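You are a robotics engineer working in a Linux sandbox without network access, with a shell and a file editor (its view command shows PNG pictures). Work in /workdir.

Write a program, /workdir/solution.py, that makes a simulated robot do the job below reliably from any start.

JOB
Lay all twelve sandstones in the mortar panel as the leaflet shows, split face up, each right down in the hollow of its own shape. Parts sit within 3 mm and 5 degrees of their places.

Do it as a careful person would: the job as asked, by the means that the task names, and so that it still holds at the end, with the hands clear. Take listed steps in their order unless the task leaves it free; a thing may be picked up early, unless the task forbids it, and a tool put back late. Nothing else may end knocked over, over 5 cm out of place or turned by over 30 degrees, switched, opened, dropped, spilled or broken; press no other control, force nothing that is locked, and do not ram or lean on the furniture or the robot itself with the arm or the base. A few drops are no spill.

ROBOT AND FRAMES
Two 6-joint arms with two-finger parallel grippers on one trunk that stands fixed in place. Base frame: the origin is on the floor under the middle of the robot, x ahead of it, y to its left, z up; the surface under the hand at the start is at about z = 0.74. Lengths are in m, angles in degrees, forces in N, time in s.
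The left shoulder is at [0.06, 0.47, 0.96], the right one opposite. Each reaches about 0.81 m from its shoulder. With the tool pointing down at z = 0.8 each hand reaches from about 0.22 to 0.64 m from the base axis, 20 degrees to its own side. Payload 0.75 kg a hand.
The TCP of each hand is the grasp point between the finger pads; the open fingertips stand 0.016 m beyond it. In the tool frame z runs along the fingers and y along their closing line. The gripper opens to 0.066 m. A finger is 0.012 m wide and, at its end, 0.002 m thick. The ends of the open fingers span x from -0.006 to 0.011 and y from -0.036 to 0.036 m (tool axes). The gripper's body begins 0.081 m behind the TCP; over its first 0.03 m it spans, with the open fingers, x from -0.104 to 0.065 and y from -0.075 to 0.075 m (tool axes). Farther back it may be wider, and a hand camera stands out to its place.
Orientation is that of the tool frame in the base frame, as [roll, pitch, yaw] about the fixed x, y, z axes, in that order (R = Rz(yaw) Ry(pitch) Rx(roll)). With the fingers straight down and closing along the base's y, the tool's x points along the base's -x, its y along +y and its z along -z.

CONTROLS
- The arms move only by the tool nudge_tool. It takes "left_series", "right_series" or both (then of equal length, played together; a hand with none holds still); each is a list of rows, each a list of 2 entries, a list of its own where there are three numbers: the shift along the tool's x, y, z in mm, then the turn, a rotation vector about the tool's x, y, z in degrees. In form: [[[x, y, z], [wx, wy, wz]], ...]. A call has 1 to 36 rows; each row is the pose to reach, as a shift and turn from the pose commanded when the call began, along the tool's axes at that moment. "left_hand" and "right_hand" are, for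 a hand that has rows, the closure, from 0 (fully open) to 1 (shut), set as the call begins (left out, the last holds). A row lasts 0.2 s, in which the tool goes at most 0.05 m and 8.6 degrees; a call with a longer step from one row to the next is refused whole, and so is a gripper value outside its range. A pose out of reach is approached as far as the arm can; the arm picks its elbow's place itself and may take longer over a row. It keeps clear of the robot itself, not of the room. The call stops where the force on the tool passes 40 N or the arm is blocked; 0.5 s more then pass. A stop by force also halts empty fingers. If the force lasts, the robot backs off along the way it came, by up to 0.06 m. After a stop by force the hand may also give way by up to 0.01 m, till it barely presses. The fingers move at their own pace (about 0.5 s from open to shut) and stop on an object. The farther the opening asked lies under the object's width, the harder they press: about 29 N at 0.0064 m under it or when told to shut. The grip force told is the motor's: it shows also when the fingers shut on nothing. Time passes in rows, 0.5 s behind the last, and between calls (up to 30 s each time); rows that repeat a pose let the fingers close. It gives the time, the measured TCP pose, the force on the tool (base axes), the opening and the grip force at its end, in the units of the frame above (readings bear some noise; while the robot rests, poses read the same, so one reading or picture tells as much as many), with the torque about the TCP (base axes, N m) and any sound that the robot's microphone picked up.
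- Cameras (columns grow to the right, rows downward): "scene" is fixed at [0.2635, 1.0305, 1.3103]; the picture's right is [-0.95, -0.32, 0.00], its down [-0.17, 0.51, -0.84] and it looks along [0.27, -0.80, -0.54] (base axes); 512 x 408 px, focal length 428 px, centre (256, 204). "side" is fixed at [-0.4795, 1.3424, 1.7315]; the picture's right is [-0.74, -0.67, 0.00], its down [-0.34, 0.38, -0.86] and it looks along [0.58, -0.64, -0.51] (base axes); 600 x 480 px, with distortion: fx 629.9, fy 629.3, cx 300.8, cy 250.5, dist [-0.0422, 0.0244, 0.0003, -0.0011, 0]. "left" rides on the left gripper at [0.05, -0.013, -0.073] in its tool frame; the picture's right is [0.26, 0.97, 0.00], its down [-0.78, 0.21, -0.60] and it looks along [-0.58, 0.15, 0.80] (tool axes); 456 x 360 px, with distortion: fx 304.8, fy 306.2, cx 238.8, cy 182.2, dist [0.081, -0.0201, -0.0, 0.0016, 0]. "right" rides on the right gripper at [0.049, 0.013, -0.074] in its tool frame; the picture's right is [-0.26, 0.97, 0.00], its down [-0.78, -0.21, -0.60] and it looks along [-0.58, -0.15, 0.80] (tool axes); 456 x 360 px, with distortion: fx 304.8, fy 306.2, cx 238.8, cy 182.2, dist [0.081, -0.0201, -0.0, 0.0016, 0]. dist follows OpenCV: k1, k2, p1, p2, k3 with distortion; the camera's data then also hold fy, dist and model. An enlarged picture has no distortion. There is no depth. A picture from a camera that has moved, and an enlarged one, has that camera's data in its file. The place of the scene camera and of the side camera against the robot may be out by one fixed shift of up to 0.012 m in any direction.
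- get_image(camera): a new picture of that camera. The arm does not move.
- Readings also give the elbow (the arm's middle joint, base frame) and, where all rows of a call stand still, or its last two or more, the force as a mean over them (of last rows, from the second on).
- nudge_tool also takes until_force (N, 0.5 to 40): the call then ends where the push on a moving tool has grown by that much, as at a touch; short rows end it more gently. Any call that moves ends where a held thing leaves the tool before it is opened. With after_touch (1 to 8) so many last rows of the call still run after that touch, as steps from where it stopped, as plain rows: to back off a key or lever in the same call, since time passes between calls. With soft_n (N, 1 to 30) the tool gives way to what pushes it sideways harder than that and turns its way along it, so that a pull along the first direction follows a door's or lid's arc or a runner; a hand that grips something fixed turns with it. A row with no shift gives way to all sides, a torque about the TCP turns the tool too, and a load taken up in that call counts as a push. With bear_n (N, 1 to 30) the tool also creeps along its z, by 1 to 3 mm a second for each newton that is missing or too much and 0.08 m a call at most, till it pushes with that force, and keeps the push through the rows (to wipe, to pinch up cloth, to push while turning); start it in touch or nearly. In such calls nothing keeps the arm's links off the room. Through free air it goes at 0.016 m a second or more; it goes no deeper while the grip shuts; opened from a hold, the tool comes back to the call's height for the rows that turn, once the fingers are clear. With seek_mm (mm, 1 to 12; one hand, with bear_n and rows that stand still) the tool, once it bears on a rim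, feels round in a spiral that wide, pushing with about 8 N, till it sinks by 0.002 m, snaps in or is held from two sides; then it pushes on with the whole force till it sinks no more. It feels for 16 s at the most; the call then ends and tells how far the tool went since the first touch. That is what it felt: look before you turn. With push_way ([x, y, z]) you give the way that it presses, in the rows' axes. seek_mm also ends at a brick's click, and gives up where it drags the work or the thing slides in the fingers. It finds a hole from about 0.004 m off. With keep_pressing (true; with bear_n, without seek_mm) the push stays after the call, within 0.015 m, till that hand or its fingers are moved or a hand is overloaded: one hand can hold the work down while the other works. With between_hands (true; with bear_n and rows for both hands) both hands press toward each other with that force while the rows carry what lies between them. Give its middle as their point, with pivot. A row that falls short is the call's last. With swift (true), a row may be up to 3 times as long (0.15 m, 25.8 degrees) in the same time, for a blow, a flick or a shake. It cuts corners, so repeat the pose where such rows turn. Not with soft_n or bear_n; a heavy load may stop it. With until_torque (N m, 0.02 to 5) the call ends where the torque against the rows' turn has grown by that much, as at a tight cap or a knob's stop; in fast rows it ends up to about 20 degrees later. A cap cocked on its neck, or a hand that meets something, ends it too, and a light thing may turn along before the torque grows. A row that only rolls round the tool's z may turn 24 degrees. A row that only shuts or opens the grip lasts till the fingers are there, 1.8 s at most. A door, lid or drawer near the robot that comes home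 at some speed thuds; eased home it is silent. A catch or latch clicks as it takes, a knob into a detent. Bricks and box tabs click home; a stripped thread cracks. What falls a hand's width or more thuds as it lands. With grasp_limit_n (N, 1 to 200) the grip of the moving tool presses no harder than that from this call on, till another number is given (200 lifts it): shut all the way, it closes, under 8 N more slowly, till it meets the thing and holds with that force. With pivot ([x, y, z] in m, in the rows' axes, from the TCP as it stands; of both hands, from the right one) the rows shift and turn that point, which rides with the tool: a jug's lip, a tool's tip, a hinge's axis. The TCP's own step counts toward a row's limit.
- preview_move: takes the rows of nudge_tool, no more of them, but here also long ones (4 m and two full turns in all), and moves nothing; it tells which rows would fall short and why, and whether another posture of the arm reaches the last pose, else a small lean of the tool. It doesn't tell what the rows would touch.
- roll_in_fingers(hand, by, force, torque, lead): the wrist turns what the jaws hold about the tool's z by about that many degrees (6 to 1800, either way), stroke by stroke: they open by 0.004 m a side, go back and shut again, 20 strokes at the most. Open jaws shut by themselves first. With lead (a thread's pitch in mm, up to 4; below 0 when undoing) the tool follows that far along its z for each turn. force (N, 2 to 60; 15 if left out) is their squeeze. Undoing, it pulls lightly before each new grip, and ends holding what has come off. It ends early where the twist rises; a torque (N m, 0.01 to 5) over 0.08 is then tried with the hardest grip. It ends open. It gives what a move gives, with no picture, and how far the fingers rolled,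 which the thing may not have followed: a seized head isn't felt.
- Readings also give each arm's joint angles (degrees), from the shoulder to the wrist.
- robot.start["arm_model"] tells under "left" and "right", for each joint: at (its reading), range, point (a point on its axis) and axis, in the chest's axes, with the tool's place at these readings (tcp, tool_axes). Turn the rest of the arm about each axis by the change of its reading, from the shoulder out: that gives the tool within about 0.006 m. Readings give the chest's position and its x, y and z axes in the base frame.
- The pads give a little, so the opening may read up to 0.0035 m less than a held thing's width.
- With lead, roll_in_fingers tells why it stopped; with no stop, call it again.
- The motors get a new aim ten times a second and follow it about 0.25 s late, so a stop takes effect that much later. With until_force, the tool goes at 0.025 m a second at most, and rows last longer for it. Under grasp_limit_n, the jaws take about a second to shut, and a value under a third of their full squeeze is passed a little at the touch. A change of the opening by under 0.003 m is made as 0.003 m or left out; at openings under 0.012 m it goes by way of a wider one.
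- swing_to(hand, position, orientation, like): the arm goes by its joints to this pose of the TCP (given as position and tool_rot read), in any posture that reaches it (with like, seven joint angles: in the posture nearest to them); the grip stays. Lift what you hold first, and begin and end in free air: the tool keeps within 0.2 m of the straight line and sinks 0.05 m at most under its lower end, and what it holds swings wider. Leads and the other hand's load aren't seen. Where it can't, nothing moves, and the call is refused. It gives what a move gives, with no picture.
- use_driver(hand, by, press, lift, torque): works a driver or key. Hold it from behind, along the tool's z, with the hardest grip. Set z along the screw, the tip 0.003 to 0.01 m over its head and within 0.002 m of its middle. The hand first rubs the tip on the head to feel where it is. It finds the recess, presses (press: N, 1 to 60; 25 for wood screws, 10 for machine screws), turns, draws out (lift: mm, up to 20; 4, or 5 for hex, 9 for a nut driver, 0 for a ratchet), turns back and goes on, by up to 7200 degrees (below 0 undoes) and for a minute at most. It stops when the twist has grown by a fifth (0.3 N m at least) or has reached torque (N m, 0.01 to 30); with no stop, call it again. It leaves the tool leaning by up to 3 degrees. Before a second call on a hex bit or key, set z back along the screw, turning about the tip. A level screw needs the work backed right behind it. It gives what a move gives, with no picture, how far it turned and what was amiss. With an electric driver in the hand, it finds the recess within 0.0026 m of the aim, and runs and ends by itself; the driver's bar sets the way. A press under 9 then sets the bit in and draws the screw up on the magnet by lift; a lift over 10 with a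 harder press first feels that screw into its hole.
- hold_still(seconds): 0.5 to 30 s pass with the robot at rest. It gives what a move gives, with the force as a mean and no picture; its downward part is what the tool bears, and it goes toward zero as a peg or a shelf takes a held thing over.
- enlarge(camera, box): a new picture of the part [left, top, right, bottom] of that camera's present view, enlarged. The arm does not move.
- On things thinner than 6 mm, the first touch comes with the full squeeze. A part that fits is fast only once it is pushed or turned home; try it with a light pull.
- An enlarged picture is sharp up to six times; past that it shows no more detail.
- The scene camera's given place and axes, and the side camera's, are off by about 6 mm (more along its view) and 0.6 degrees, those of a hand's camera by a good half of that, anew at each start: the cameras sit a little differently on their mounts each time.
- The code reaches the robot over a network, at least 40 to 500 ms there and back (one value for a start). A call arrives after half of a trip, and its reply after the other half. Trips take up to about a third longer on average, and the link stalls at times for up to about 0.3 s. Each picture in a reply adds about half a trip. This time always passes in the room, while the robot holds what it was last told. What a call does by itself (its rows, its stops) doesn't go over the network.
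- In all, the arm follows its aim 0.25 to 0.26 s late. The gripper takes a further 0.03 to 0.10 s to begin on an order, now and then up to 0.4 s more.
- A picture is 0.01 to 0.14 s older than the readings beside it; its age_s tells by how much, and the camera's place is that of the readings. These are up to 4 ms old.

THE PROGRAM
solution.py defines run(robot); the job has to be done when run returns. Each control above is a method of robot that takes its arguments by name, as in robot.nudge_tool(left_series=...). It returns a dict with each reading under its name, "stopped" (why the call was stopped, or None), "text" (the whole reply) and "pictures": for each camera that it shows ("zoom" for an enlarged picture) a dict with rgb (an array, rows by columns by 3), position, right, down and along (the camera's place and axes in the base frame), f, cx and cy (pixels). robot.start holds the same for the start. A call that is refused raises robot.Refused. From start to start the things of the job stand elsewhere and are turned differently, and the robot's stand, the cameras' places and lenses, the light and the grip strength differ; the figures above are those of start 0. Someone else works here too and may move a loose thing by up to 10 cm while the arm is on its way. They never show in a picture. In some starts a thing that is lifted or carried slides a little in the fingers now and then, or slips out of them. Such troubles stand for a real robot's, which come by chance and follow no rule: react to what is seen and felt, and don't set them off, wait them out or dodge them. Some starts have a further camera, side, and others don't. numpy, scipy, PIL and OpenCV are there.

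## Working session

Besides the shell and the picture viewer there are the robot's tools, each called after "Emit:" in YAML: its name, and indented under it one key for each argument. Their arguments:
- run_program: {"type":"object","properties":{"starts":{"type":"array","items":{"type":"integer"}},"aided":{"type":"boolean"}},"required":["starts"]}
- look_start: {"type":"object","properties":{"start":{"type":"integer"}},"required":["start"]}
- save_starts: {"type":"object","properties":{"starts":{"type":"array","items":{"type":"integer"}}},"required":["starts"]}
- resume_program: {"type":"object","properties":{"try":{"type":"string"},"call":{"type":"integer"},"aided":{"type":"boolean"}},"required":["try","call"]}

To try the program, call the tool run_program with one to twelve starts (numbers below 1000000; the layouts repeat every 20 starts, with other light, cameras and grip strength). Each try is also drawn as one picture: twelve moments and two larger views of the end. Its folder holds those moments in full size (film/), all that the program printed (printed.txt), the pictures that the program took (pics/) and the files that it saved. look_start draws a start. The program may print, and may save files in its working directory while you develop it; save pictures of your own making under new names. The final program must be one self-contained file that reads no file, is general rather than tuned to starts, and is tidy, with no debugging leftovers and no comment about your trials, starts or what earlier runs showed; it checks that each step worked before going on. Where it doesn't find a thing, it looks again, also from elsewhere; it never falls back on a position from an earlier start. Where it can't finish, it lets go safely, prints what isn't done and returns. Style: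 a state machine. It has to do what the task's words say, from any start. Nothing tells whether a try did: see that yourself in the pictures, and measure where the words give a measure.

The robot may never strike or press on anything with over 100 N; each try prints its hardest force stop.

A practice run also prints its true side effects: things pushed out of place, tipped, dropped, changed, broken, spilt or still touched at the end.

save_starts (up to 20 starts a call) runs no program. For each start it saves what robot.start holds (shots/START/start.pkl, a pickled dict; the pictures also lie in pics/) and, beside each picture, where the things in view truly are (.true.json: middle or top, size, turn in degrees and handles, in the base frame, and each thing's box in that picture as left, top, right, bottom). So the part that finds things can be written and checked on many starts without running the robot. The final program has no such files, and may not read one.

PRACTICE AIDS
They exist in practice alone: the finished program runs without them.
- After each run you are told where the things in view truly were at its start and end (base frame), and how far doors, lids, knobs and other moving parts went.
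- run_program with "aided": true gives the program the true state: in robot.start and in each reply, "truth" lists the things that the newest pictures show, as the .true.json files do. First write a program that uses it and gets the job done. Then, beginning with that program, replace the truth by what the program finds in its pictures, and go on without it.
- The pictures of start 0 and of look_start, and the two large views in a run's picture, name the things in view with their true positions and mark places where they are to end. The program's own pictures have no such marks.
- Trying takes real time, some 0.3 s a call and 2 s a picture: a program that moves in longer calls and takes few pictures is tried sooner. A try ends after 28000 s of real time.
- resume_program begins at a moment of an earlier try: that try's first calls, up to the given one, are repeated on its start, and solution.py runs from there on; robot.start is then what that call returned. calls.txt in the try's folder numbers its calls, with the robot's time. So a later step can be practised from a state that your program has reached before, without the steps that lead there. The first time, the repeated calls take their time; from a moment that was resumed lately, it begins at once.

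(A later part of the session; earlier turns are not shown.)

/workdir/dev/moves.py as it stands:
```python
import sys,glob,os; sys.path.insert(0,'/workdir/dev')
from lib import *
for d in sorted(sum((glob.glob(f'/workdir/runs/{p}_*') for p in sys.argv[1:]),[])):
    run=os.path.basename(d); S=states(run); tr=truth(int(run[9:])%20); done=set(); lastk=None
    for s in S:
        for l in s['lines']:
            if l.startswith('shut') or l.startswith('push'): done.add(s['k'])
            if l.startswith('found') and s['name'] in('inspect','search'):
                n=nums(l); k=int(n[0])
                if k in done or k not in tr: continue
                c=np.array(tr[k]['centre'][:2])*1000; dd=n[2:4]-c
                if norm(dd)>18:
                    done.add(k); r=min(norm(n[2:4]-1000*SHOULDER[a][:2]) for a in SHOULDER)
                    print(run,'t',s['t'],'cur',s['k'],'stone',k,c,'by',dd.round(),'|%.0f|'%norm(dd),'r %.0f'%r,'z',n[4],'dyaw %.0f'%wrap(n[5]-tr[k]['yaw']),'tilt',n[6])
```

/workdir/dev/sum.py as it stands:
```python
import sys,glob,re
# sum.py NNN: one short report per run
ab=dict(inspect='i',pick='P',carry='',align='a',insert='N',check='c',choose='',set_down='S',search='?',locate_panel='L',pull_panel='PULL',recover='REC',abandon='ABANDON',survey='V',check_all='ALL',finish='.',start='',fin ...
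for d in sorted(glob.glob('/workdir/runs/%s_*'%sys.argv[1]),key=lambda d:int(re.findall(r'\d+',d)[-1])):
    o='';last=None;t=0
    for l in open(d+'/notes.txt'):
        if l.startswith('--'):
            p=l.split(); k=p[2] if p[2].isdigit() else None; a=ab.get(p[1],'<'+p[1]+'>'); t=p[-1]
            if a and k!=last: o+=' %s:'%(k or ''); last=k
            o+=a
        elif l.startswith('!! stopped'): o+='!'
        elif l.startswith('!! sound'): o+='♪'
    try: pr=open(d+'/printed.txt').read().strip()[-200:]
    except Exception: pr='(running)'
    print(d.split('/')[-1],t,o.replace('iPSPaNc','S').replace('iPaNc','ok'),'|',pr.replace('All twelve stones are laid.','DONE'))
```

Emit:
run_program:
  starts: [15,26,33,34,20,21,22,23]

```text
start 15: the program ran to its end; ended at 1563 s after 582 calls; force stops 0; side effects: none; picture: runs/017_start15/film.png
truly, at the start (base frame, m): mortar panel middle [0.501, 0.139, 0.753], turned -93.0 degrees; orange sandstone middle [0.382, -0.235, 0.763], turned 18.0 degrees; cream sandstone middle [0.496, 0.578, 0.764], turned -58.0 degrees; brown sandstone middle [0.613, -0.229, 0.765], turned 11.0 degrees; yellow sandstone middle [0.623, 0.537, 0.764], turned 71.0 degrees; beige sandstone middle [0.568, -0.316, 0.764], turned -4.0 degrees; red sandstone middle [0.534, -0.13, 0.765], turned -95.0 degrees; yellow sandstone middle [0.408, 0.481, 0.764], turned -140.0 degrees; cream sandstone middle [0.628, 0.438, 0.764], turned -164.0 degrees; brown sandstone middle [0.626, -0.133, 0.765], turned -88.0 degrees; yellow sandstone middle [0.344, 0.383, 0.758], turned -72.0 degrees; beige sandstone middle [0.515, 0.41, 0.764], turned 92.0 degrees; orange sandstone middle [0.442, -0.127, 0.765], turned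 -97.0 degrees; second stone board middle [0.532, -0.192, 0.746], turned -92.0 degrees; teal t-shirt middle [0.445, -0.498, 0.762], its own corners (two of the hem, then the upper outer ends) [[0.468, -0.549, 0.743], [0.439, -0.494, 0.742], [0.507, -0.466, 0.741], [0.33, -0.542, 0.741]], the middle of its top edge [0.41, -0.453, 0.742], 22% lying open
truly, at the end (base frame, m): mortar panel middle [0.501, 0.139, 0.753], turned -93.0 degrees; orange sandstone middle [0.452, 0.251, 0.765], turned -93.0 degrees; cream sandstone middle [0.449, 0.171, 0.765], turned -93.0 degrees; brown sandstone middle [0.445, 0.099, 0.766], turned -93.0 degrees; yellow sandstone middle [0.44, 0.019, 0.765], turned -93.0 degrees; beige sandstone middle [0.512, 0.263, 0.765], turned -93.0 degrees; red sandstone middle [0.509, 0.179, 0.766], turned -93.0 degrees; yellow sandstone middle [0.504, 0.092, 0.765], turned -93.0 degrees; cream sandstone middle [0.499, 0.022, 0.765], turned -93.0 degrees; brown sandstone middle [0.566, 0.253, 0.766], turned -94.0 degrees; yellow sandstone middle [0.562, 0.178, 0.765], turned -93.0 degrees; beige sandstone middle [0.557, 0.09, 0.765], turned -93.0 degrees; orange sandstone middle [0.554, 0.009, 0.766], turned -93.0 degrees; teal t-shirt middle [0.445, -0.498, 0.762], its own corners (two of the hem, then the upper outer ends) [[0.468, -0.549, 0.743], [0.439, -0.494, 0.742], [0.507, -0.466, 0.741], [0.33, -0.542, 0.741]], the middle of its top edge [0.41, -0.453, 0.742], 22% lying open; first stone board middle [0.515, 0.472, 0.746], turned -90.0 degrees; second stone board middle [0.532, -0.192, 0.746], turned -92.0 degrees
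All twelve stones are laid.

start 26: the program ran to its end; ended at 1740 s after 589 calls; force stops 0; side effects: none; picture: runs/017_start26/film.png
truly, at the start (base frame, m): mortar panel middle [0.5, 0.13, 0.753], turned -90.0 degrees; orange sandstone middle [0.412, -0.256, 0.764], turned -150.0 degrees; cream sandstone middle [0.519, 0.521, 0.764], turned 91.0 degrees; brown sandstone middle [0.642, -0.254, 0.765], turned 118.0 degrees; yellow sandstone middle [0.622, 0.528, 0.764], turned -95.0 degrees; beige sandstone middle [0.533, -0.341, 0.763], turned -50.0 degrees; red sandstone middle [0.551, -0.113, 0.765], turned 6.0 degrees; yellow sandstone middle [0.393, 0.569, 0.764], turned 144.0 degrees; cream sandstone middle [0.645, 0.347, 0.764], turned 79.0 degrees; brown sandstone middle [0.681, -0.155, 0.763], turned -177.0 degrees; yellow sandstone middle [0.448, 0.462, 0.764], turned -90.0 degrees; beige sandstone middle [0.53, 0.403, 0.764], turned 92.0 degrees; orange sandstone middle [0.438, -0.143, 0.765], turned -95.0 degrees; second stone board middle [0.53, -0.205, 0.746], turned -90.0 degrees; teal t-shirt middle [0.445, -0.498, 0.762], its own corners (two of the hem, then the upper outer ends) [[0.468, -0.549, 0.743], [0.439, -0.494, 0.742], [0.507, -0.466, 0.741], [0.33, -0.542, 0.741]], the middle of its top edge [0.41, -0.453, 0.742], 22% lying open
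truly, at the end (base frame, m): mortar panel middle [0.466, 0.143, 0.753], turned -90.0 degrees; orange sandstone middle [0.41, 0.252, 0.765], turned -90.0 degrees; cream sandstone middle [0.411, 0.171, 0.765], turned -90.0 degrees; brown sandstone middle [0.41, 0.099, 0.766], turned -90.0 degrees; yellow sandstone middle [0.411, 0.019, 0.765], turned -90.0 degrees; beige sandstone middle [0.469, 0.267, 0.765], turned -90.0 degrees; red sandstone middle [0.469, 0.183, 0.766], turned -90.0 degrees; yellow sandstone middle [0.47, 0.098, 0.765], turned -90.0 degrees; cream sandstone middle [0.471, 0.028, 0.765], turned -90.0 degrees; brown sandstone middle [0.525, 0.26, 0.766], turned -90.0 degrees; yellow sandstone middle [0.526, 0.184, 0.765], turned -90.0 degrees; beige sandstone middle [0.526, 0.097, 0.765], turned -90.0 degrees; orange sandstone middle [0.527, 0.018, 0.766], turned -89.0 degrees; teal t-shirt middle [0.445, -0.498, 0.762], its own corners (two of the hem, then the upper outer ends) [[0.468, -0.549, 0.743], [0.439, -0.494, 0.742], [0.507, -0.466, 0.741], [0.33, -0.542, 0.741]], the middle of its top edge [0.41, -0.453, 0.742], 22% lying open; first stone board middle [0.53, 0.465, 0.746], turned -90.0 degrees; second stone board middle [0.53, -0.205, 0.746], turned -90.0 degrees
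All twelve stones are laid.

start 33: the program ran to its end; ended at 1793 s after 637 calls; force stops 0; side effects: none; picture: runs/017_start33/film.png
truly, at the start (base frame, m): mortar panel middle [0.474, 0.217, 0.753], turned -20.0 degrees; orange sandstone middle [0.384, -0.201, 0.763], turned 115.0 degrees; cream sandstone middle [0.53, 0.578, 0.764], turned 87.0 degrees; brown sandstone middle [0.646, -0.261, 0.765], turned 76.0 degrees; yellow sandstone middle [0.673, 0.603, 0.764], turned 157.0 degrees; beige sandstone middle [0.535, -0.241, 0.764], turned 177.0 degrees; red sandstone middle [0.526, -0.084, 0.765], turned -90.0 degrees; yellow sandstone middle [0.365, 0.587, 0.759], turned 9.0 degrees; cream sandstone middle [0.6, 0.434, 0.764], turned -118.0 degrees; brown sandstone middle [0.618, -0.078, 0.765], turned -83.0 degrees; yellow sandstone middle [0.361, 0.486, 0.752], turned 87.0 degrees; beige sandstone middle [0.485, 0.447, 0.764], turned 169.0 degrees; orange sandstone middle [0.397, -0.096, 0.765], turned 73.0 degrees; second stone board middle [0.53, -0.146, 0.746], turned -87.0 degrees; teal t-shirt middle [0.445, -0.448, 0.762], its own corners (two of the hem, then the upper outer ends) [[0.469, -0.498, 0.743], [0.439, -0.444, 0.742], [0.507, -0.415, 0.741], [0.33, -0.492, 0.741]], the middle of its top edge [0.41, -0.402, 0.742], 22% lying open
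truly, at the end (base frame, m): mortar panel middle [0.474, 0.217, 0.753], turned -20.0 degrees; orange sandstone middle [0.355, 0.204, 0.765], turned -20.0 degrees; cream sandstone middle [0.428, 0.177, 0.765], turned -20.0 degrees; brown sandstone middle [0.497, 0.15, 0.766], turned -20.0 degrees; yellow sandstone middle [0.569, 0.125, 0.765], turned -20.0 degrees; beige sandstone middle [0.358, 0.266, 0.765], turned -20.0 degrees; red sandstone middle [0.438, 0.235, 0.766], turned -20.0 degrees; yellow sandstone middle [0.52, 0.206, 0.765], turned -21.0 degrees; cream sandstone middle [0.586, 0.181, 0.765], turned -20.0 degrees; brown sandstone middle [0.383, 0.314, 0.766], turned -20.0 degrees; yellow sandstone middle [0.456, 0.288, 0.765], turned -20.0 degrees; beige sandstone middle [0.536, 0.257, 0.765], turned -21.0 degrees; orange sandstone middle [0.613, 0.228, 0.766], turned -21.0 degrees; teal t-shirt middle [0.445, -0.448, 0.762], its own corners (two of the hem, then the upper outer ends) [[0.469, -0.498, 0.743], [0.439, -0.444, 0.742], [0.507, -0.415, 0.741], [0.33, -0.492, 0.741]], the middle of its top edge [0.41, -0.402, 0.742], 22% lying open; first stone board middle [0.53, 0.515, 0.746], turned -90.0 degrees
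All twelve stones are laid.

start 34: the program ran to its end; ended at 1764 s after 594 calls; force stops 0; side effects: none; picture: runs/017_start34/film.png
truly, at the start (base frame, m): mortar panel middle [0.5, 0.13, 0.753], turned -90.0 degrees; orange sandstone middle [0.382, -0.266, 0.764], turned 145.0 degrees; cream sandstone middle [0.53, 0.527, 0.764], turned 87.0 degrees; brown sandstone middle [0.626, -0.287, 0.765], turned 114.0 degrees; yellow sandstone middle [0.681, 0.552, 0.762], turned -117.0 degrees; beige sandstone middle [0.536, -0.303, 0.764], turned 19.0 degrees; red sandstone middle [0.574, -0.149, 0.765], turned 42.0 degrees; yellow sandstone middle [0.397, 0.564, 0.764], turned -118.0 degrees; cream sandstone middle [0.657, 0.413, 0.764], turned -16.0 degrees; brown sandstone middle [0.675, -0.156, 0.762], turned -89.0 degrees; yellow sandstone middle [0.389, 0.413, 0.764], turned -87.0 degrees; beige sandstone middle [0.516, 0.425, 0.764], turned -11.0 degrees; orange sandstone middle [0.403, -0.164, 0.765], turned -115.0 degrees; second stone board middle [0.523, -0.198, 0.746], turned -89.0 degrees; teal t-shirt middle [0.445, -0.498, 0.762], its own corners (two of the hem, then the upper outer ends) [[0.468, -0.549, 0.743], [0.439, -0.494, 0.742], [0.507, -0.466, 0.741], [0.33, -0.542, 0.741]], the middle of its top edge [0.41, -0.453, 0.742], 22% lying open
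truly, at the end (base frame, m): mortar panel middle [0.467, 0.144, 0.753], turned -89.0 degrees; orange sandstone middle [0.41, 0.252, 0.765], turned -89.0 degrees; cream sandstone middle [0.412, 0.172, 0.765], turned -89.0 degrees; brown sandstone middle [0.414, 0.097, 0.766], turned -89.0 degrees; yellow sandstone middle [0.415, 0.021, 0.765], turned -89.0 degrees; beige sandstone middle [0.47, 0.27, 0.765], turned -88.0 degrees; red sandstone middle [0.47, 0.185, 0.766], turned -89.0 degrees; yellow sandstone middle [0.471, 0.097, 0.765], turned -89.0 degrees; cream sandstone middle [0.474, 0.028, 0.765], turned -89.0 degrees; brown sandstone middle [0.675, -0.156, 0.762], turned -89.0 degrees; yellow sandstone middle [0.525, 0.186, 0.765], turned -89.0 degrees; beige sandstone middle [0.526, 0.101, 0.765], turned -89.0 degrees; orange sandstone middle [0.529, 0.018, 0.766], turned -89.0 degrees; teal t-shirt middle [0.445, -0.498, 0.762], its own corners (two of the hem, then the upper outer ends) [[0.468, -0.549, 0.743], [0.439, -0.494, 0.742], [0.507, -0.466, 0.741], [0.33, -0.542, 0.741]], the middle of its top edge [0.41, -0.453, 0.742], 22% lying open; first stone board middle [0.53, 0.465, 0.746], turned -90.0 degrees; second stone board middle [0.523, -0.198, 0.746], turned -89.0 degrees
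Not laid: brown stone (row 1, place 1)

start 20: the program ran to its end; ended at 1954 s after 639 calls; force stops 0; side effects: none; picture: runs/017_start20/film.png
truly, at the start (base frame, m): mortar panel middle [0.483, 0.192, 0.753], turned -30.0 degrees; orange sandstone middle [0.383, -0.211, 0.764], turned -63.0 degrees; cream sandstone middle [0.551, 0.622, 0.764], turned -144.0 degrees; brown sandstone middle [0.667, -0.212, 0.764], turned -130.0 degrees; yellow sandstone middle [0.675, 0.617, 0.764], turned 54.0 degrees; beige sandstone middle [0.563, -0.271, 0.764], turned -91.0 degrees; red sandstone middle [0.517, -0.083, 0.765], turned -93.0 degrees; yellow sandstone middle [0.395, 0.615, 0.764], turned -48.0 degrees; cream sandstone middle [0.663, 0.509, 0.764], turned 128.0 degrees; brown sandstone middle [0.636, -0.114, 0.765], turned 166.0 degrees; yellow sandstone middle [0.445, 0.427, 0.764], turned -107.0 degrees; beige sandstone middle [0.557, 0.513, 0.764], turned -2.0 degrees; orange sandstone middle [0.382, -0.091, 0.765], turned 14.0 degrees; teal t-shirt middle [0.445, -0.448, 0.762], its own corners (two of the hem, then the upper outer ends) [[0.468, -0.499, 0.743], [0.439, -0.444, 0.742], [0.507, -0.416, 0.741], [0.33, -0.492, 0.741]], the middle of its top edge [0.41, -0.403, 0.742], 22% lying open
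truly, at the end (base frame, m): mortar panel middle [0.483, 0.192, 0.753], turned -31.0 degrees; orange sandstone middle [0.364, 0.2, 0.765], turned -31.0 degrees; cream sandstone middle [0.43, 0.16, 0.765], turned -31.0 degrees; brown sandstone middle [0.493, 0.123, 0.766], turned -31.0 degrees; yellow sandstone middle [0.56, 0.082, 0.765], turned -30.0 degrees; beige sandstone middle [0.378, 0.26, 0.765], turned -31.0 degrees; red sandstone middle [0.45, 0.216, 0.766], turned -31.0 degrees; yellow sandstone middle [0.525, 0.173, 0.765], turned -31.0 degrees; cream sandstone middle [0.585, 0.136, 0.765], turned -30.0 degrees; brown sandstone middle [0.411, 0.303, 0.766], turned -30.0 degrees; yellow sandstone middle [0.478, 0.262, 0.765], turned -31.0 degrees; beige sandstone middle [0.552, 0.22, 0.765], turned -31.0 degrees; orange sandstone middle [0.622, 0.178, 0.766], turned -30.0 degrees; teal t-shirt middle [0.445, -0.448, 0.762], its own corners (two of the hem, then the upper outer ends) [[0.468, -0.499, 0.743], [0.439, -0.444, 0.742], [0.507, -0.416, 0.741], [0.33, -0.492, 0.741]], the middle of its top edge [0.41, -0.403, 0.742], 22% lying open; first stone board middle [0.53, 0.515, 0.746], turned -90.0 degrees
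All twelve stones are laid.

start 21: the program ran to its end; ended at 2029 s after 741 calls; force stops 0; side effects: none; picture: runs/017_start21/film.png
truly, at the start (base frame, m): mortar panel middle [0.504, 0.186, 0.753], turned -94.0 degrees; orange sandstone middle [0.469, -0.228, 0.764], turned -90.0 degrees; cream sandstone middle [0.53, 0.589, 0.764], turned 86.0 degrees; brown sandstone middle [0.635, -0.284, 0.765], turned -49.0 degrees; yellow sandstone middle [0.653, 0.606, 0.764], turned -101.0 degrees; beige sandstone middle [0.538, -0.224, 0.764], turned 92.0 degrees; red sandstone middle [0.589, -0.049, 0.765], turned -172.0 degrees; yellow sandstone middle [0.447, 0.555, 0.764], turned -174.0 degrees; cream sandstone middle [0.641, 0.482, 0.764], turned 122.0 degrees; brown sandstone middle [0.641, -0.139, 0.765], turned 98.0 degrees; yellow sandstone middle [0.436, 0.438, 0.764], turned -24.0 degrees; beige sandstone middle [0.528, 0.464, 0.764], turned 91.0 degrees; orange sandstone middle [0.39, -0.109, 0.762], turned 73.0 degrees; second stone board middle [0.54, -0.162, 0.746], turned -92.0 degrees; teal t-shirt middle [0.445, -0.448, 0.762], its own corners (two of the hem, then the upper outer ends) [[0.468, -0.499, 0.743], [0.439, -0.444, 0.742], [0.507, -0.416, 0.741], [0.33, -0.492, 0.741]], the middle of its top edge [0.41, -0.403, 0.742], 22% lying open
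truly, at the end (base frame, m): mortar panel middle [0.503, 0.186, 0.753], turned -94.0 degrees; orange sandstone middle [0.456, 0.299, 0.765], turned -94.0 degrees; cream sandstone middle [0.45, 0.22, 0.765], turned -94.0 degrees; brown sandstone middle [0.445, 0.146, 0.766], turned -93.0 degrees; yellow sandstone middle [0.441, 0.068, 0.765], turned -93.0 degrees; beige sandstone middle [0.516, 0.311, 0.765], turned -94.0 degrees; red sandstone middle [0.511, 0.227, 0.766], turned -94.0 degrees; yellow sandstone middle [0.505, 0.139, 0.765], turned -93.0 degrees; cream sandstone middle [0.502, 0.071, 0.765], turned -94.0 degrees; brown sandstone middle [0.569, 0.301, 0.766], turned -93.0 degrees; yellow sandstone middle [0.564, 0.225, 0.765], turned -93.0 degrees; beige sandstone middle [0.559, 0.138, 0.765], turned -94.0 degrees; orange sandstone middle [0.555, 0.057, 0.766], turned -94.0 degrees; teal t-shirt middle [0.445, -0.448, 0.762], its own corners (two of the hem, then the upper outer ends) [[0.468, -0.499, 0.743], [0.439, -0.444, 0.742], [0.507, -0.416, 0.741], [0.33, -0.492, 0.741]], the middle of its top edge [0.41, -0.403, 0.742], 22% lying open; first stone board middle [0.529, 0.527, 0.746], turned -91.0 degrees
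All twelve stones are laid.

start 22: the program ran to its end; ended at 1581 s after 579 calls; force stops 0; side effects: none; picture: runs/017_start22/film.png
truly, at the start (base frame, m): mortar panel middle [0.5, 0.18, 0.753], turned -90.0 degrees; orange sandstone middle [0.392, -0.276, 0.764], turned -149.0 degrees; cream sandstone middle [0.519, 0.637, 0.764], turned 167.0 degrees; brown sandstone middle [0.616, -0.181, 0.765], turned 9.0 degrees; yellow sandstone middle [0.623, 0.597, 0.764], turned -95.0 degrees; beige sandstone middle [0.506, -0.247, 0.764], turned -171.0 degrees; red sandstone middle [0.511, -0.075, 0.765], turned -101.0 degrees; yellow sandstone middle [0.34, 0.572, 0.752], turned 137.0 degrees; cream sandstone middle [0.624, 0.472, 0.764], turned 85.0 degrees; brown sandstone middle [0.605, -0.086, 0.765], turned 60.0 degrees; yellow sandstone middle [0.355, 0.476, 0.758], turned 23.0 degrees; beige sandstone middle [0.532, 0.472, 0.764], turned 92.0 degrees; orange sandstone middle [0.417, -0.132, 0.765], turned 177.0 degrees; second stone board middle [0.53, -0.155, 0.746], turned -90.0 degrees; teal t-shirt middle [0.445, -0.448, 0.762], its own corners (two of the hem, then the upper outer ends) [[0.469, -0.498, 0.743], [0.439, -0.444, 0.742], [0.507, -0.415, 0.741], [0.33, -0.492, 0.741]], the middle of its top edge [0.41, -0.402, 0.742], 22% lying open
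truly, at the end (base frame, m): mortar panel middle [0.5, 0.18, 0.753], turned -90.0 degrees; orange sandstone middle [0.444, 0.288, 0.765], turned -90.0 degrees; cream sandstone middle [0.446, 0.209, 0.765], turned -90.0 degrees; brown sandstone middle [0.444, 0.136, 0.766], turned -90.0 degrees; yellow sandstone middle [0.444, 0.058, 0.765], turned -90.0 degrees; beige sandstone middle [0.504, 0.304, 0.765], turned -90.0 degrees; red sandstone middle [0.505, 0.22, 0.766], turned -90.0 degrees; yellow sandstone middle [0.503, 0.135, 0.765], turned -90.0 degrees; cream sandstone middle [0.505, 0.063, 0.765], turned -90.0 degrees; brown sandstone middle [0.557, 0.298, 0.766], turned -90.0 degrees; yellow sandstone middle [0.558, 0.22, 0.765], turned -90.0 degrees; beige sandstone middle [0.558, 0.135, 0.765], turned -90.0 degrees; orange sandstone middle [0.559, 0.053, 0.766], turned -90.0 degrees; teal t-shirt middle [0.445, -0.448, 0.762], its own corners (two of the hem, then the upper outer ends) [[0.469, -0.498, 0.743], [0.439, -0.444, 0.742], [0.507, -0.415, 0.741], [0.33, -0.492, 0.741]], the middle of its top edge [0.41, -0.402, 0.742], 22% lying open; first stone board middle [0.532, 0.534, 0.746], turned -90.0 degrees; second stone board middle [0.53, -0.155, 0.746], turned -90.0 degrees
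All twelve stones are laid.

start 23: the program ran to its end; ended at 1693 s after 626 calls; force stops 0; side effects: none; picture: runs/017_start23/film.png
truly, at the start (base frame, m): mortar panel middle [0.486, 0.14, 0.753], turned 17.0 degrees; orange sandstone middle [0.416, -0.201, 0.764], turned -2.0 degrees; cream sandstone middle [0.506, 0.518, 0.764], turned 6.0 degrees; brown sandstone middle [0.661, -0.247, 0.764], turned -4.0 degrees; yellow sandstone middle [0.632, 0.606, 0.764], turned -112.0 degrees; beige sandstone middle [0.55, -0.242, 0.764], turned -16.0 degrees; red sandstone middle [0.52, -0.105, 0.765], turned -96.0 degrees; yellow sandstone middle [0.38, 0.546, 0.76], turned 154.0 degrees; cream sandstone middle [0.626, 0.496, 0.764], turned -179.0 degrees; brown sandstone middle [0.652, -0.101, 0.765], turned -24.0 degrees; yellow sandstone middle [0.342, 0.422, 0.752], turned -72.0 degrees; beige sandstone middle [0.517, 0.425, 0.764], turned -170.0 degrees; orange sandstone middle [0.435, -0.091, 0.765], turned -12.0 degrees; second stone board middle [0.517, -0.167, 0.746], turned -93.0 degrees; teal t-shirt middle [0.445, -0.448, 0.762], its own corners (two of the hem, then the upper outer ends) [[0.469, -0.498, 0.743], [0.439, -0.444, 0.742], [0.507, -0.415, 0.741], [0.33, -0.492, 0.741]], the middle of its top edge [0.41, -0.402, 0.742], 22% lying open; sandstone leaflet middle [0.813, 0.181, 0.873], turned -92.0 degrees
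truly, at the end (base frame, m): mortar panel middle [0.486, 0.14, 0.753], turned 17.0 degrees; orange sandstone middle [0.396, 0.057, 0.765], turned 16.0 degrees; cream sandstone middle [0.473, 0.078, 0.765], turned 16.0 degrees; brown sandstone middle [0.544, 0.101, 0.766], turned 17.0 degrees; yellow sandstone middle [0.619, 0.123, 0.765], turned 17.0 degrees; beige sandstone middle [0.364, 0.109, 0.765], turned 17.0 degrees; red sandstone middle [0.446, 0.133, 0.766], turned 17.0 degrees; yellow sandstone middle [0.528, 0.158, 0.765], turned 17.0 degrees; cream sandstone middle [0.595, 0.178, 0.765], turned 17.0 degrees; brown sandstone middle [0.355, 0.163, 0.766], turned 16.0 degrees; yellow sandstone middle [0.431, 0.185, 0.765], turned 17.0 degrees; beige sandstone middle [0.511, 0.21, 0.765], turned 17.0 degrees; orange sandstone middle [0.589, 0.233, 0.766], turned 17.0 degrees; teal t-shirt middle [0.445, -0.448, 0.762], its own corners (two of the hem, then the upper outer ends) [[0.469, -0.498, 0.743], [0.439, -0.444, 0.742], [0.507, -0.415, 0.741], [0.33, -0.492, 0.741]], the middle of its top edge [0.41, -0.402, 0.742], 22% lying open; first stone board middle [0.537, 0.511, 0.746], turned -87.0 degrees; second stone board middle [0.517, -0.167, 0.746], turned -93.0 degrees
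All twelve stones are laid.
```

```bash
cd /workdir; python dev/sum.py 017; grep -n "" runs/017_start34/notes.txt | sed -n 1,140p | cut -c1-190
```

```text
017_start15 t=1553 FCV 0:iPSok 1:ok 2:ok 3:iPaSok 4:iPSok 5:iPSok 6:ok 7:iPSok 8:iPSok 9:ok 10:iPSok 11:okALL :. | DONE
017_start20 t=1948 FCV 0:iPSok 1:ok 2:ok 3:iPSok 4:iPSok 5:iPSok 6:ok 7:iPSok 8:iPSiPok 9:ok 10:iP!REC?iPSok 11:iPSokALL :. | DONE
017_start21 t=2022 FCV 0:iP<push>iP<push>iPSok 1:ok 2:ok 3:iPSok 4:iPS!REC?iPSiP!REC?ok 5:iPSok 6:ok 7:iPSok 8:iPSiP!REC?ok 9:ok 10:iP!REC?iPSok 11:iPSokALL :. | DONE
017_start22 t=1576 FCV 0:iPSok 1:ok 2:ok 3:iPSiPaNaNc 4:iPSok 5:iPSok 6:ok 7:ok 8:iPSok 9:ok 10:iPSok 11:iPaNaNcALL :. | DONE
017_start23 t=1685 FCV 0:iP<push>iPSok 1:ok 2:ok 3:iPSok 4:i?iPSok 5:iPSok 6:ok 7:ok 8:iPSok 9:ok 10:iPSok 11:iPSokALL :. | DONE
017_start26 t=1732 FCV 0:iPSok 1:ok 2:ok 3:PULLLok 4:iPSok 5:iPSok 6:ok 7:ok 8:iPSok 9:ok 10:iPSok 11:okALL :. | DONE
017_start33 t=1788 FCV 0:iP<push>iP<push>iPSok 1:ok 2:ok 3:iPSok 4:iPSok 5:iPSok 6:ok 7:ok 8:iPSok 9:ok 10:iPSok 11:iPSokALL 2:icALL :. | DONE
017_start34 t=1758 FCV 0:PULLLiPiPiPiPiPABANDON 1:ok 2:ok 3:iPSiPaaNc 4:iPSok 5:iPSok 6:ok 7:ok 8:iPSok 9:ok 10:iPPSok 11:iPSokALL :. | Not laid: brown stone (row 1, place 1)
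1:-- start  left t=0
2:-- find_panel  left t=2
3:     v0 call 4
4:   panel search (0.8887224042294719, 581, array([0.5, 0.1, 0.8]))
5:-- calibrate  left t=8
6:     v1 call 7
7:     v2 call 9
8:     v3 call 11
9:     v4 call 13
10:     v5 call 15
11:     v6 call 17
12:     v7 call 19
13:     v8 call 21
14:     v9 call 23
15:     v10 call 26
16:     v11 call 29
17:     v12 call 31
18:     v13 call 33
19:     v14 call 35
20:     v15 call 37
21:     v16 call 39
22:     v17 call 41
23:     v18 call 43
24:   misfit [0.5 0.3 0.5 0.3 0.4 0.6 0.4 0.3 0.3 1.1 0.9 0.4 1.2 0.6 1.6 1.4 0.6 1.6]
25:    left 9 [ 4.6  0.5 13.7] [ 1.1  0.2 -0.3 -2.  -0.   0.1] [-0.1  0.1  0.  -0.1  0.1  0.1]
26:    right 9 [ 2.5  1.6 12.9] [ 0.3  0.4 -0.5 -0.1 -1.2  1.8] [-0.2  0.2  0.  -1.8  2.4 -6.4]
27:   panel at [502.7 132.8 766. ] -89.64393324636879
28:-- survey  left t=99
29:     v19 call 45
30:     v20 call 47
31:     v21 call 49
32:     v22 call 51
33:     v23 call 53
34:     v24 call 55
35:     v25 call 57
36:     v26 call 59
37:     v27 call 62
38:     v28 call 64
39:     v29 call 66
40:     v30 call 68
41:   found 8 0.88 [ 390.6 -266.7  753.2] yaw 145 tilt 1
42:   found 4 0.87 [ 539.8 -301.1  752.4] yaw 19 tilt 0
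43:   found 5 0.85 [ 578.2 -144.8  754.7] yaw 41 tilt 4
44:   found 2 0.81 [516.8 429.4 752.2] yaw -11 tilt 1
45:   found 10 0.81 [ 632.8 -283.5  752. ] yaw 114 tilt 6
46:   found 7 0.81 [661.1 417.9 751. ] yaw -15 tilt 0
47:   found 11 0.79 [675.7 554.9 748.4] yaw -117 tilt 14
48:   found 9 0.79 [532.  532.  751.4] yaw 88 tilt 0
49:   found 1 0.78 [387.8 416.2 752.2] yaw -87 tilt 0
50:   found 3 0.77 [ 405.7 -161.6  752.7] yaw -115 tilt 5
51:   found 6 0.71 [394.6 568.1 751.7] yaw -117 tilt 0
52:   found 0 0.55 [ 676.  -147.9  739.8] yaw -89 tilt 0
53:-- choose  right t=176
54:-- pull_panel 0 right t=176
55:   pull [-0.  0.  0.] [0.4 0.2 0.8]
56:     v31 call 72
57:   panel 0.90 0.90 156 [ 0.  -0.1 -0.   0.4  0.8  0.8]
58:   pulled 12 3.1 [-2.   3.7  1. ] [10.4, -5.1, -0.7]
59:   pulled 18 4.0 [-2.1  5.7  1.7] [12.4, -4.7, -1.5]
60:   pulled 24 4.5 [-2.6  6.   2.4] [17.3, -7.4, 6.2]
61:   pulled 30 14.2 [-11.3  10.4   5.1] [16.8, -7.4, 1.0]
62:   pulled 36 14.0 [-11.2  10.1   4.2] [14.4, -6.9, 10.1]
63:   pulled 42 14.7 [-12.   10.    4.5] [18.9, -7.7, 9.2]
64:   pulled 48 18.1 [-15.2  11.    3.5] [20.4, -9.1, 9.4]
65:   pulled 54 23.9 [-20.8  12.6   2.9] [19.1, -8.1, 9.6]
66:   pulled 60 30.2 [-26.7  14.8   2.6] [20.1, -10.0, 8.5]
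67:   pulled 66 35.8 [-32.   16.6   2.6] [21.1, -9.8, 11.2]
68:   pulled 72 40.8 [-36.8  18.3   2.4] [17.6, -7.5, 10.7]
69:-- locate_panel 0 left t=255
70:     v32 call 92
71:     v33 call 94
72:   panel search (0.9015845755958481, np.float64(0.8798404214380994), 471, array([ 0. , -0.3,  1. , -1.9,  0.2,  0.4]))
73:-- choose 0 left t=267
74:-- inspect 0 left t=267
75:     v34 call 99
76:     v35 call 103
77:   found 0 0.76 [ 672.6 -148.7  745.7] yaw -88 tilt 24
78:-- pick 0 right t=302
79:-- inspect 0 right t=302
80:     v36 call 105
81:     v37 call 107
82:   found 0 0.83 [ 672.9 -149.4  747.6] yaw -88 tilt 25
83:-- pick 0 right t=324
84:-- inspect 0 right t=324
85:     v38 call 109
86:     v39 call 111
87:   found 0 0.74 [ 671.9 -149.   748.6] yaw -88 tilt 28
88:-- pick 0 right t=344
89:-- inspect 0 right t=344
90:     v40 call 113
91:     v41 call 115
92:   found 0 0.78 [ 672.9 -149.4  747.7] yaw -88 tilt 24
93:-- pick 0 right t=369
94:-- inspect 0 right t=369
95:     v42 call 117
96:     v43 call 119
97:   found 0 0.81 [ 671.1 -148.9  748.7] yaw -88 tilt 26
98:-- pick 0 right t=398
99:-- abandon 0 right t=398
100:-- choose  right t=398
101:-- inspect 1 right t=398
102:     v44 call 122
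103:     v45 call 124
104:   found 1 0.88 [389.  415.5 752.3] yaw -87 tilt 3
105:-- pick 1 left t=438
106:   grip left p0 a0 h16 cost 0.0 lay 0.066 [-11.3  19.5 124.1   2.   36.5  76.9]
107:     v46 call 127
108:   pre 0.90 0.90 39 col 1.5 [-0.1 -0.3  0.1 -1.4 -0.4 -0.4]
109:   down [ 0.3 -0.1  0.1 -0.1 -0.2  1.1] [0.5, -1.1, -3.1]
110:   shut -0.6 [ 0.5 -0.1 -0.2 -0.5  0.5  1.5]
111:     v47 call 133
112:   hold 0.87 0.85 34 col 2.7 [-0.7 -2.1  0.1  0.9 -0.3 -1. ] open -0.6
113:-- carry 1 left t=461
114:   lay cost 0.0 [ 0.3  1.1 -0.1 -0.2  1.6 17.2]
115:-- align 1 left t=472
116:     v48 call 137
117:   hold 0.93 0.92 33 col 1.9 [-0.2 -0.3 -0.1  0.   0.1 -0.5] open -0.6
118:   panel 0.93 0.89 157 [-0.1 -0.2  0.  -0.7 -0.1  0.6]
119:-- insert 1 left t=472
120:   over [ 0.  -0.2 -0.2  0.1  0.3 19.7]
121:   in [ 0.3 -0.1 -0.2 -0.3  0.6  0.3] [1.1, 0.0, 5.6]
122:-- check 1 left t=490
123:     v49 call 145
124:     v50 call 147
125:   panel 0.94 0.92 294 [-0.2 -0.2  0.  -0.5  0.2  0.7]
126:   panel 0.94 0.93 151 [-0.1  0.   0.  -0.3 -0.4  0.7]
127:   seat 1 0.93 0.90 89 col 0.7 [ 0.2 -2.2 -0.2  1.  -0.5 -1.7] top -0.4
128:-- choose 1 left t=501
129:-- inspect 2 left t=501
130:     v51 call 149
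131:     v52 call 151
132:   found 2 0.93 [517.1 429.5 751.7] yaw -11 tilt 0
133:-- pick 2 left t=515
134:   grip left p8 a0 h16 cost 0.1 lay 0.066 [ -6.1  32.3 100.    0.6  39.9   7.1]
135:     v53 call 154
136:   pre 0.97 0.97 43 col 1.3 [-0.  -0.1  0.1 -0.  -0.1 -0.7]
137:   down [ 0.2 -0.2  0.2  0.5  0.9 -0.9] [1.2, -0.3, 1.7]
138:   shut -0.6 [-0.  -0.2  0.3  0.5  0.1 -1.2]
139:     v54 call 158
140:   hold 0.87 0.77 35 col 1.8 [ 0.4  0.4 -0.3  1.   0.1 -0.3] open -0.6
```

```bash
cd /workdir; python dev/moves.py 010 011 012 013 014 015 017 2>&1 | tail -50
```

```text
010_start2 t 268 cur 0 stone 10 [ 616. -181.] by [-44. 475.] |477| r 542 z 759.0 dyaw -100 tilt 2.0
011_start1 t 393 cur 3 stone 3 [ 390. -109.] by [21.  3.] |21| r 506 z 751.3 dyaw -1 tilt 25.0
011_start14 t 240 cur 0 stone 0 [ 675. -156.] by [10. 22.] |24| r 710 z 735.2 dyaw -166 tilt 26.0
011_start14 t 728 cur 6 stone 6 [397. 564.] by [ 40. -48.] |63| r 381 z 752.4 dyaw 3 tilt 4.0
011_start5 t 1106 cur 10 stone 10 [ 651. -157.] by [-39.  54.] |67| r 663 z 751.0 dyaw 3 tilt 0.0
011_start6 t 258 cur 0 stone 0 [ 681. -155.] by [35. 58.] |68| r 755 z 740.6 dyaw -1 tilt 0.0
011_start7 t 785 cur 4 stone 4 [ 517. -327.] by [25. 86.] |89| r 534 z 750.8 dyaw 12 tilt 6.0
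014_start14 t 205 cur 0 stone 0 [ 675. -156.] by [ 29. -66.] |72| r 691 z 739.6 dyaw 4 tilt 3.0
015_start11 t 1500 cur 10 stone 10 [ 651. -264.] by [ 11. -16.] |19| r 632 z 748.8 dyaw 19 tilt 3.0
015_start12 t 418 cur 1 stone 1 [377. 382.] by [-20.  45.] |49| r 301 z 745.7 dyaw -18 tilt 8.0
015_start16 t 1458 cur 10 stone 10 [ 669. -187.] by [  6. -33.] |34| r 664 z 752.2 dyaw 11 tilt 15.0
017_start21 t 564 cur 3 stone 3 [ 390. -109.] by [21.  5.] |21| r 507 z 751.2 dyaw -1 tilt 22.0
017_start23 t 673 cur 4 stone 4 [ 549. -242.] by [-60. -11.] |61| r 481 z 752.5 dyaw 4 tilt 3.0
```

```bash
cd /workdir; cat dev/sh.py; ls runs/017_start34/dbg | head -20; ls runs/017_start34/pics | sed -n 1,60p | tr '\n' ' '
```

```text
import sys,glob,cv2,numpy as np
# sh.py run n1 n2 ... : montage of dbg overlays by index
d=sys.argv[1]; ims=[]
for a in sys.argv[2:]:
    fs=sorted(glob.glob(f'/workdir/runs/{d}/dbg/{int(a):03d}_*')) if a.isdigit() else sorted(glob.glob(f'/workdir/runs/{d}/dbg/*_{a}.jpg'))
    for f in fs:
        im=cv2.imread(f); h,w=im.shape[:2]; k=640/w; im=cv2.resize(im,(640,int(h*k)),interpolation=cv2.INTER_AREA); c=np.zeros((506,640,3),np.uint8); c[:min(506,im.shape[0])]=im[:506]
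        cv2.putText(c,f.split('/')[-1][:-4],(4,16),0,.55,(0,255,255),1); ims.append(c)
n=3 if len(ims)>4 else 2
while len(ims)%n: ims.append(np.zeros_like(ims[0]))
cv2.imwrite('/workdir/view/sh.jpg',np.vstack([np.hstack(ims[i:i+n]) for i in range(0,len(ims),n)]),[1,90])
000_bare.jpg
001_panel_v31.jpg
002_found_v34.jpg
003_found_v35.jpg
004_found_v36.jpg
005_found_v37.jpg
006_found_v38.jpg
007_found_v39.jpg
008_found_v40.jpg
009_found_v41.jpg
010_found_v42.jpg
011_found_v43.jpg
012_found_v45.jpg
013_found_v44.jpg
014_pre_v46.jpg
015_hold_v47.jpg
016_hold_v48.jpg
017_panel_v48.jpg
018_panel_v49.jpg
019_panel_v50.jpg
000_left.json 000_left.png 000_right.json 000_right.png 000_scene.json 000_scene.png 000_side.json 000_side.png 005_zoom.json 005_zoom.png 010_zoom.json 010_zoom.png 012_zoom.json 012_zoom.png 015_zoom.json 015_zoom.png 017_zoom.json 017_zoom.png 020_zoom.json 020_zoom.png 022_zoom.json 022_zoom.png 025_zoom.json 025_zoom.png 027_zoom.json 027_zoom.png 030_zoom.json 030_zoom.png 034_zoom.json 034_zoom.png 038_zoom.json 038_zoom.png 040_zoom.json 040_zoom.png 043_zoom.json 043_zoom.png 045_zoom.json 045_zoom.png 048_zoom.json 048_zoom.png 050_zoom.json 050_zoom.png 053_zoom.json 053_zoom.png 055_zoom.json 055_zoom.png 058_zoom.json 058_zoom.png 061_zoom.json 061_zoom.png 063_zoom.json 063_zoom.png 066_zoom.json 066_zoom.png 069_zoom.json 069_zoom.png 071_zoom.json 071_zoom.png 074_zoom.json 074_zoom.png 
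```

```bash
cd /workdir; python dev/sh.py 017_start34 2 3 4 5
```

```text
(no output)
```

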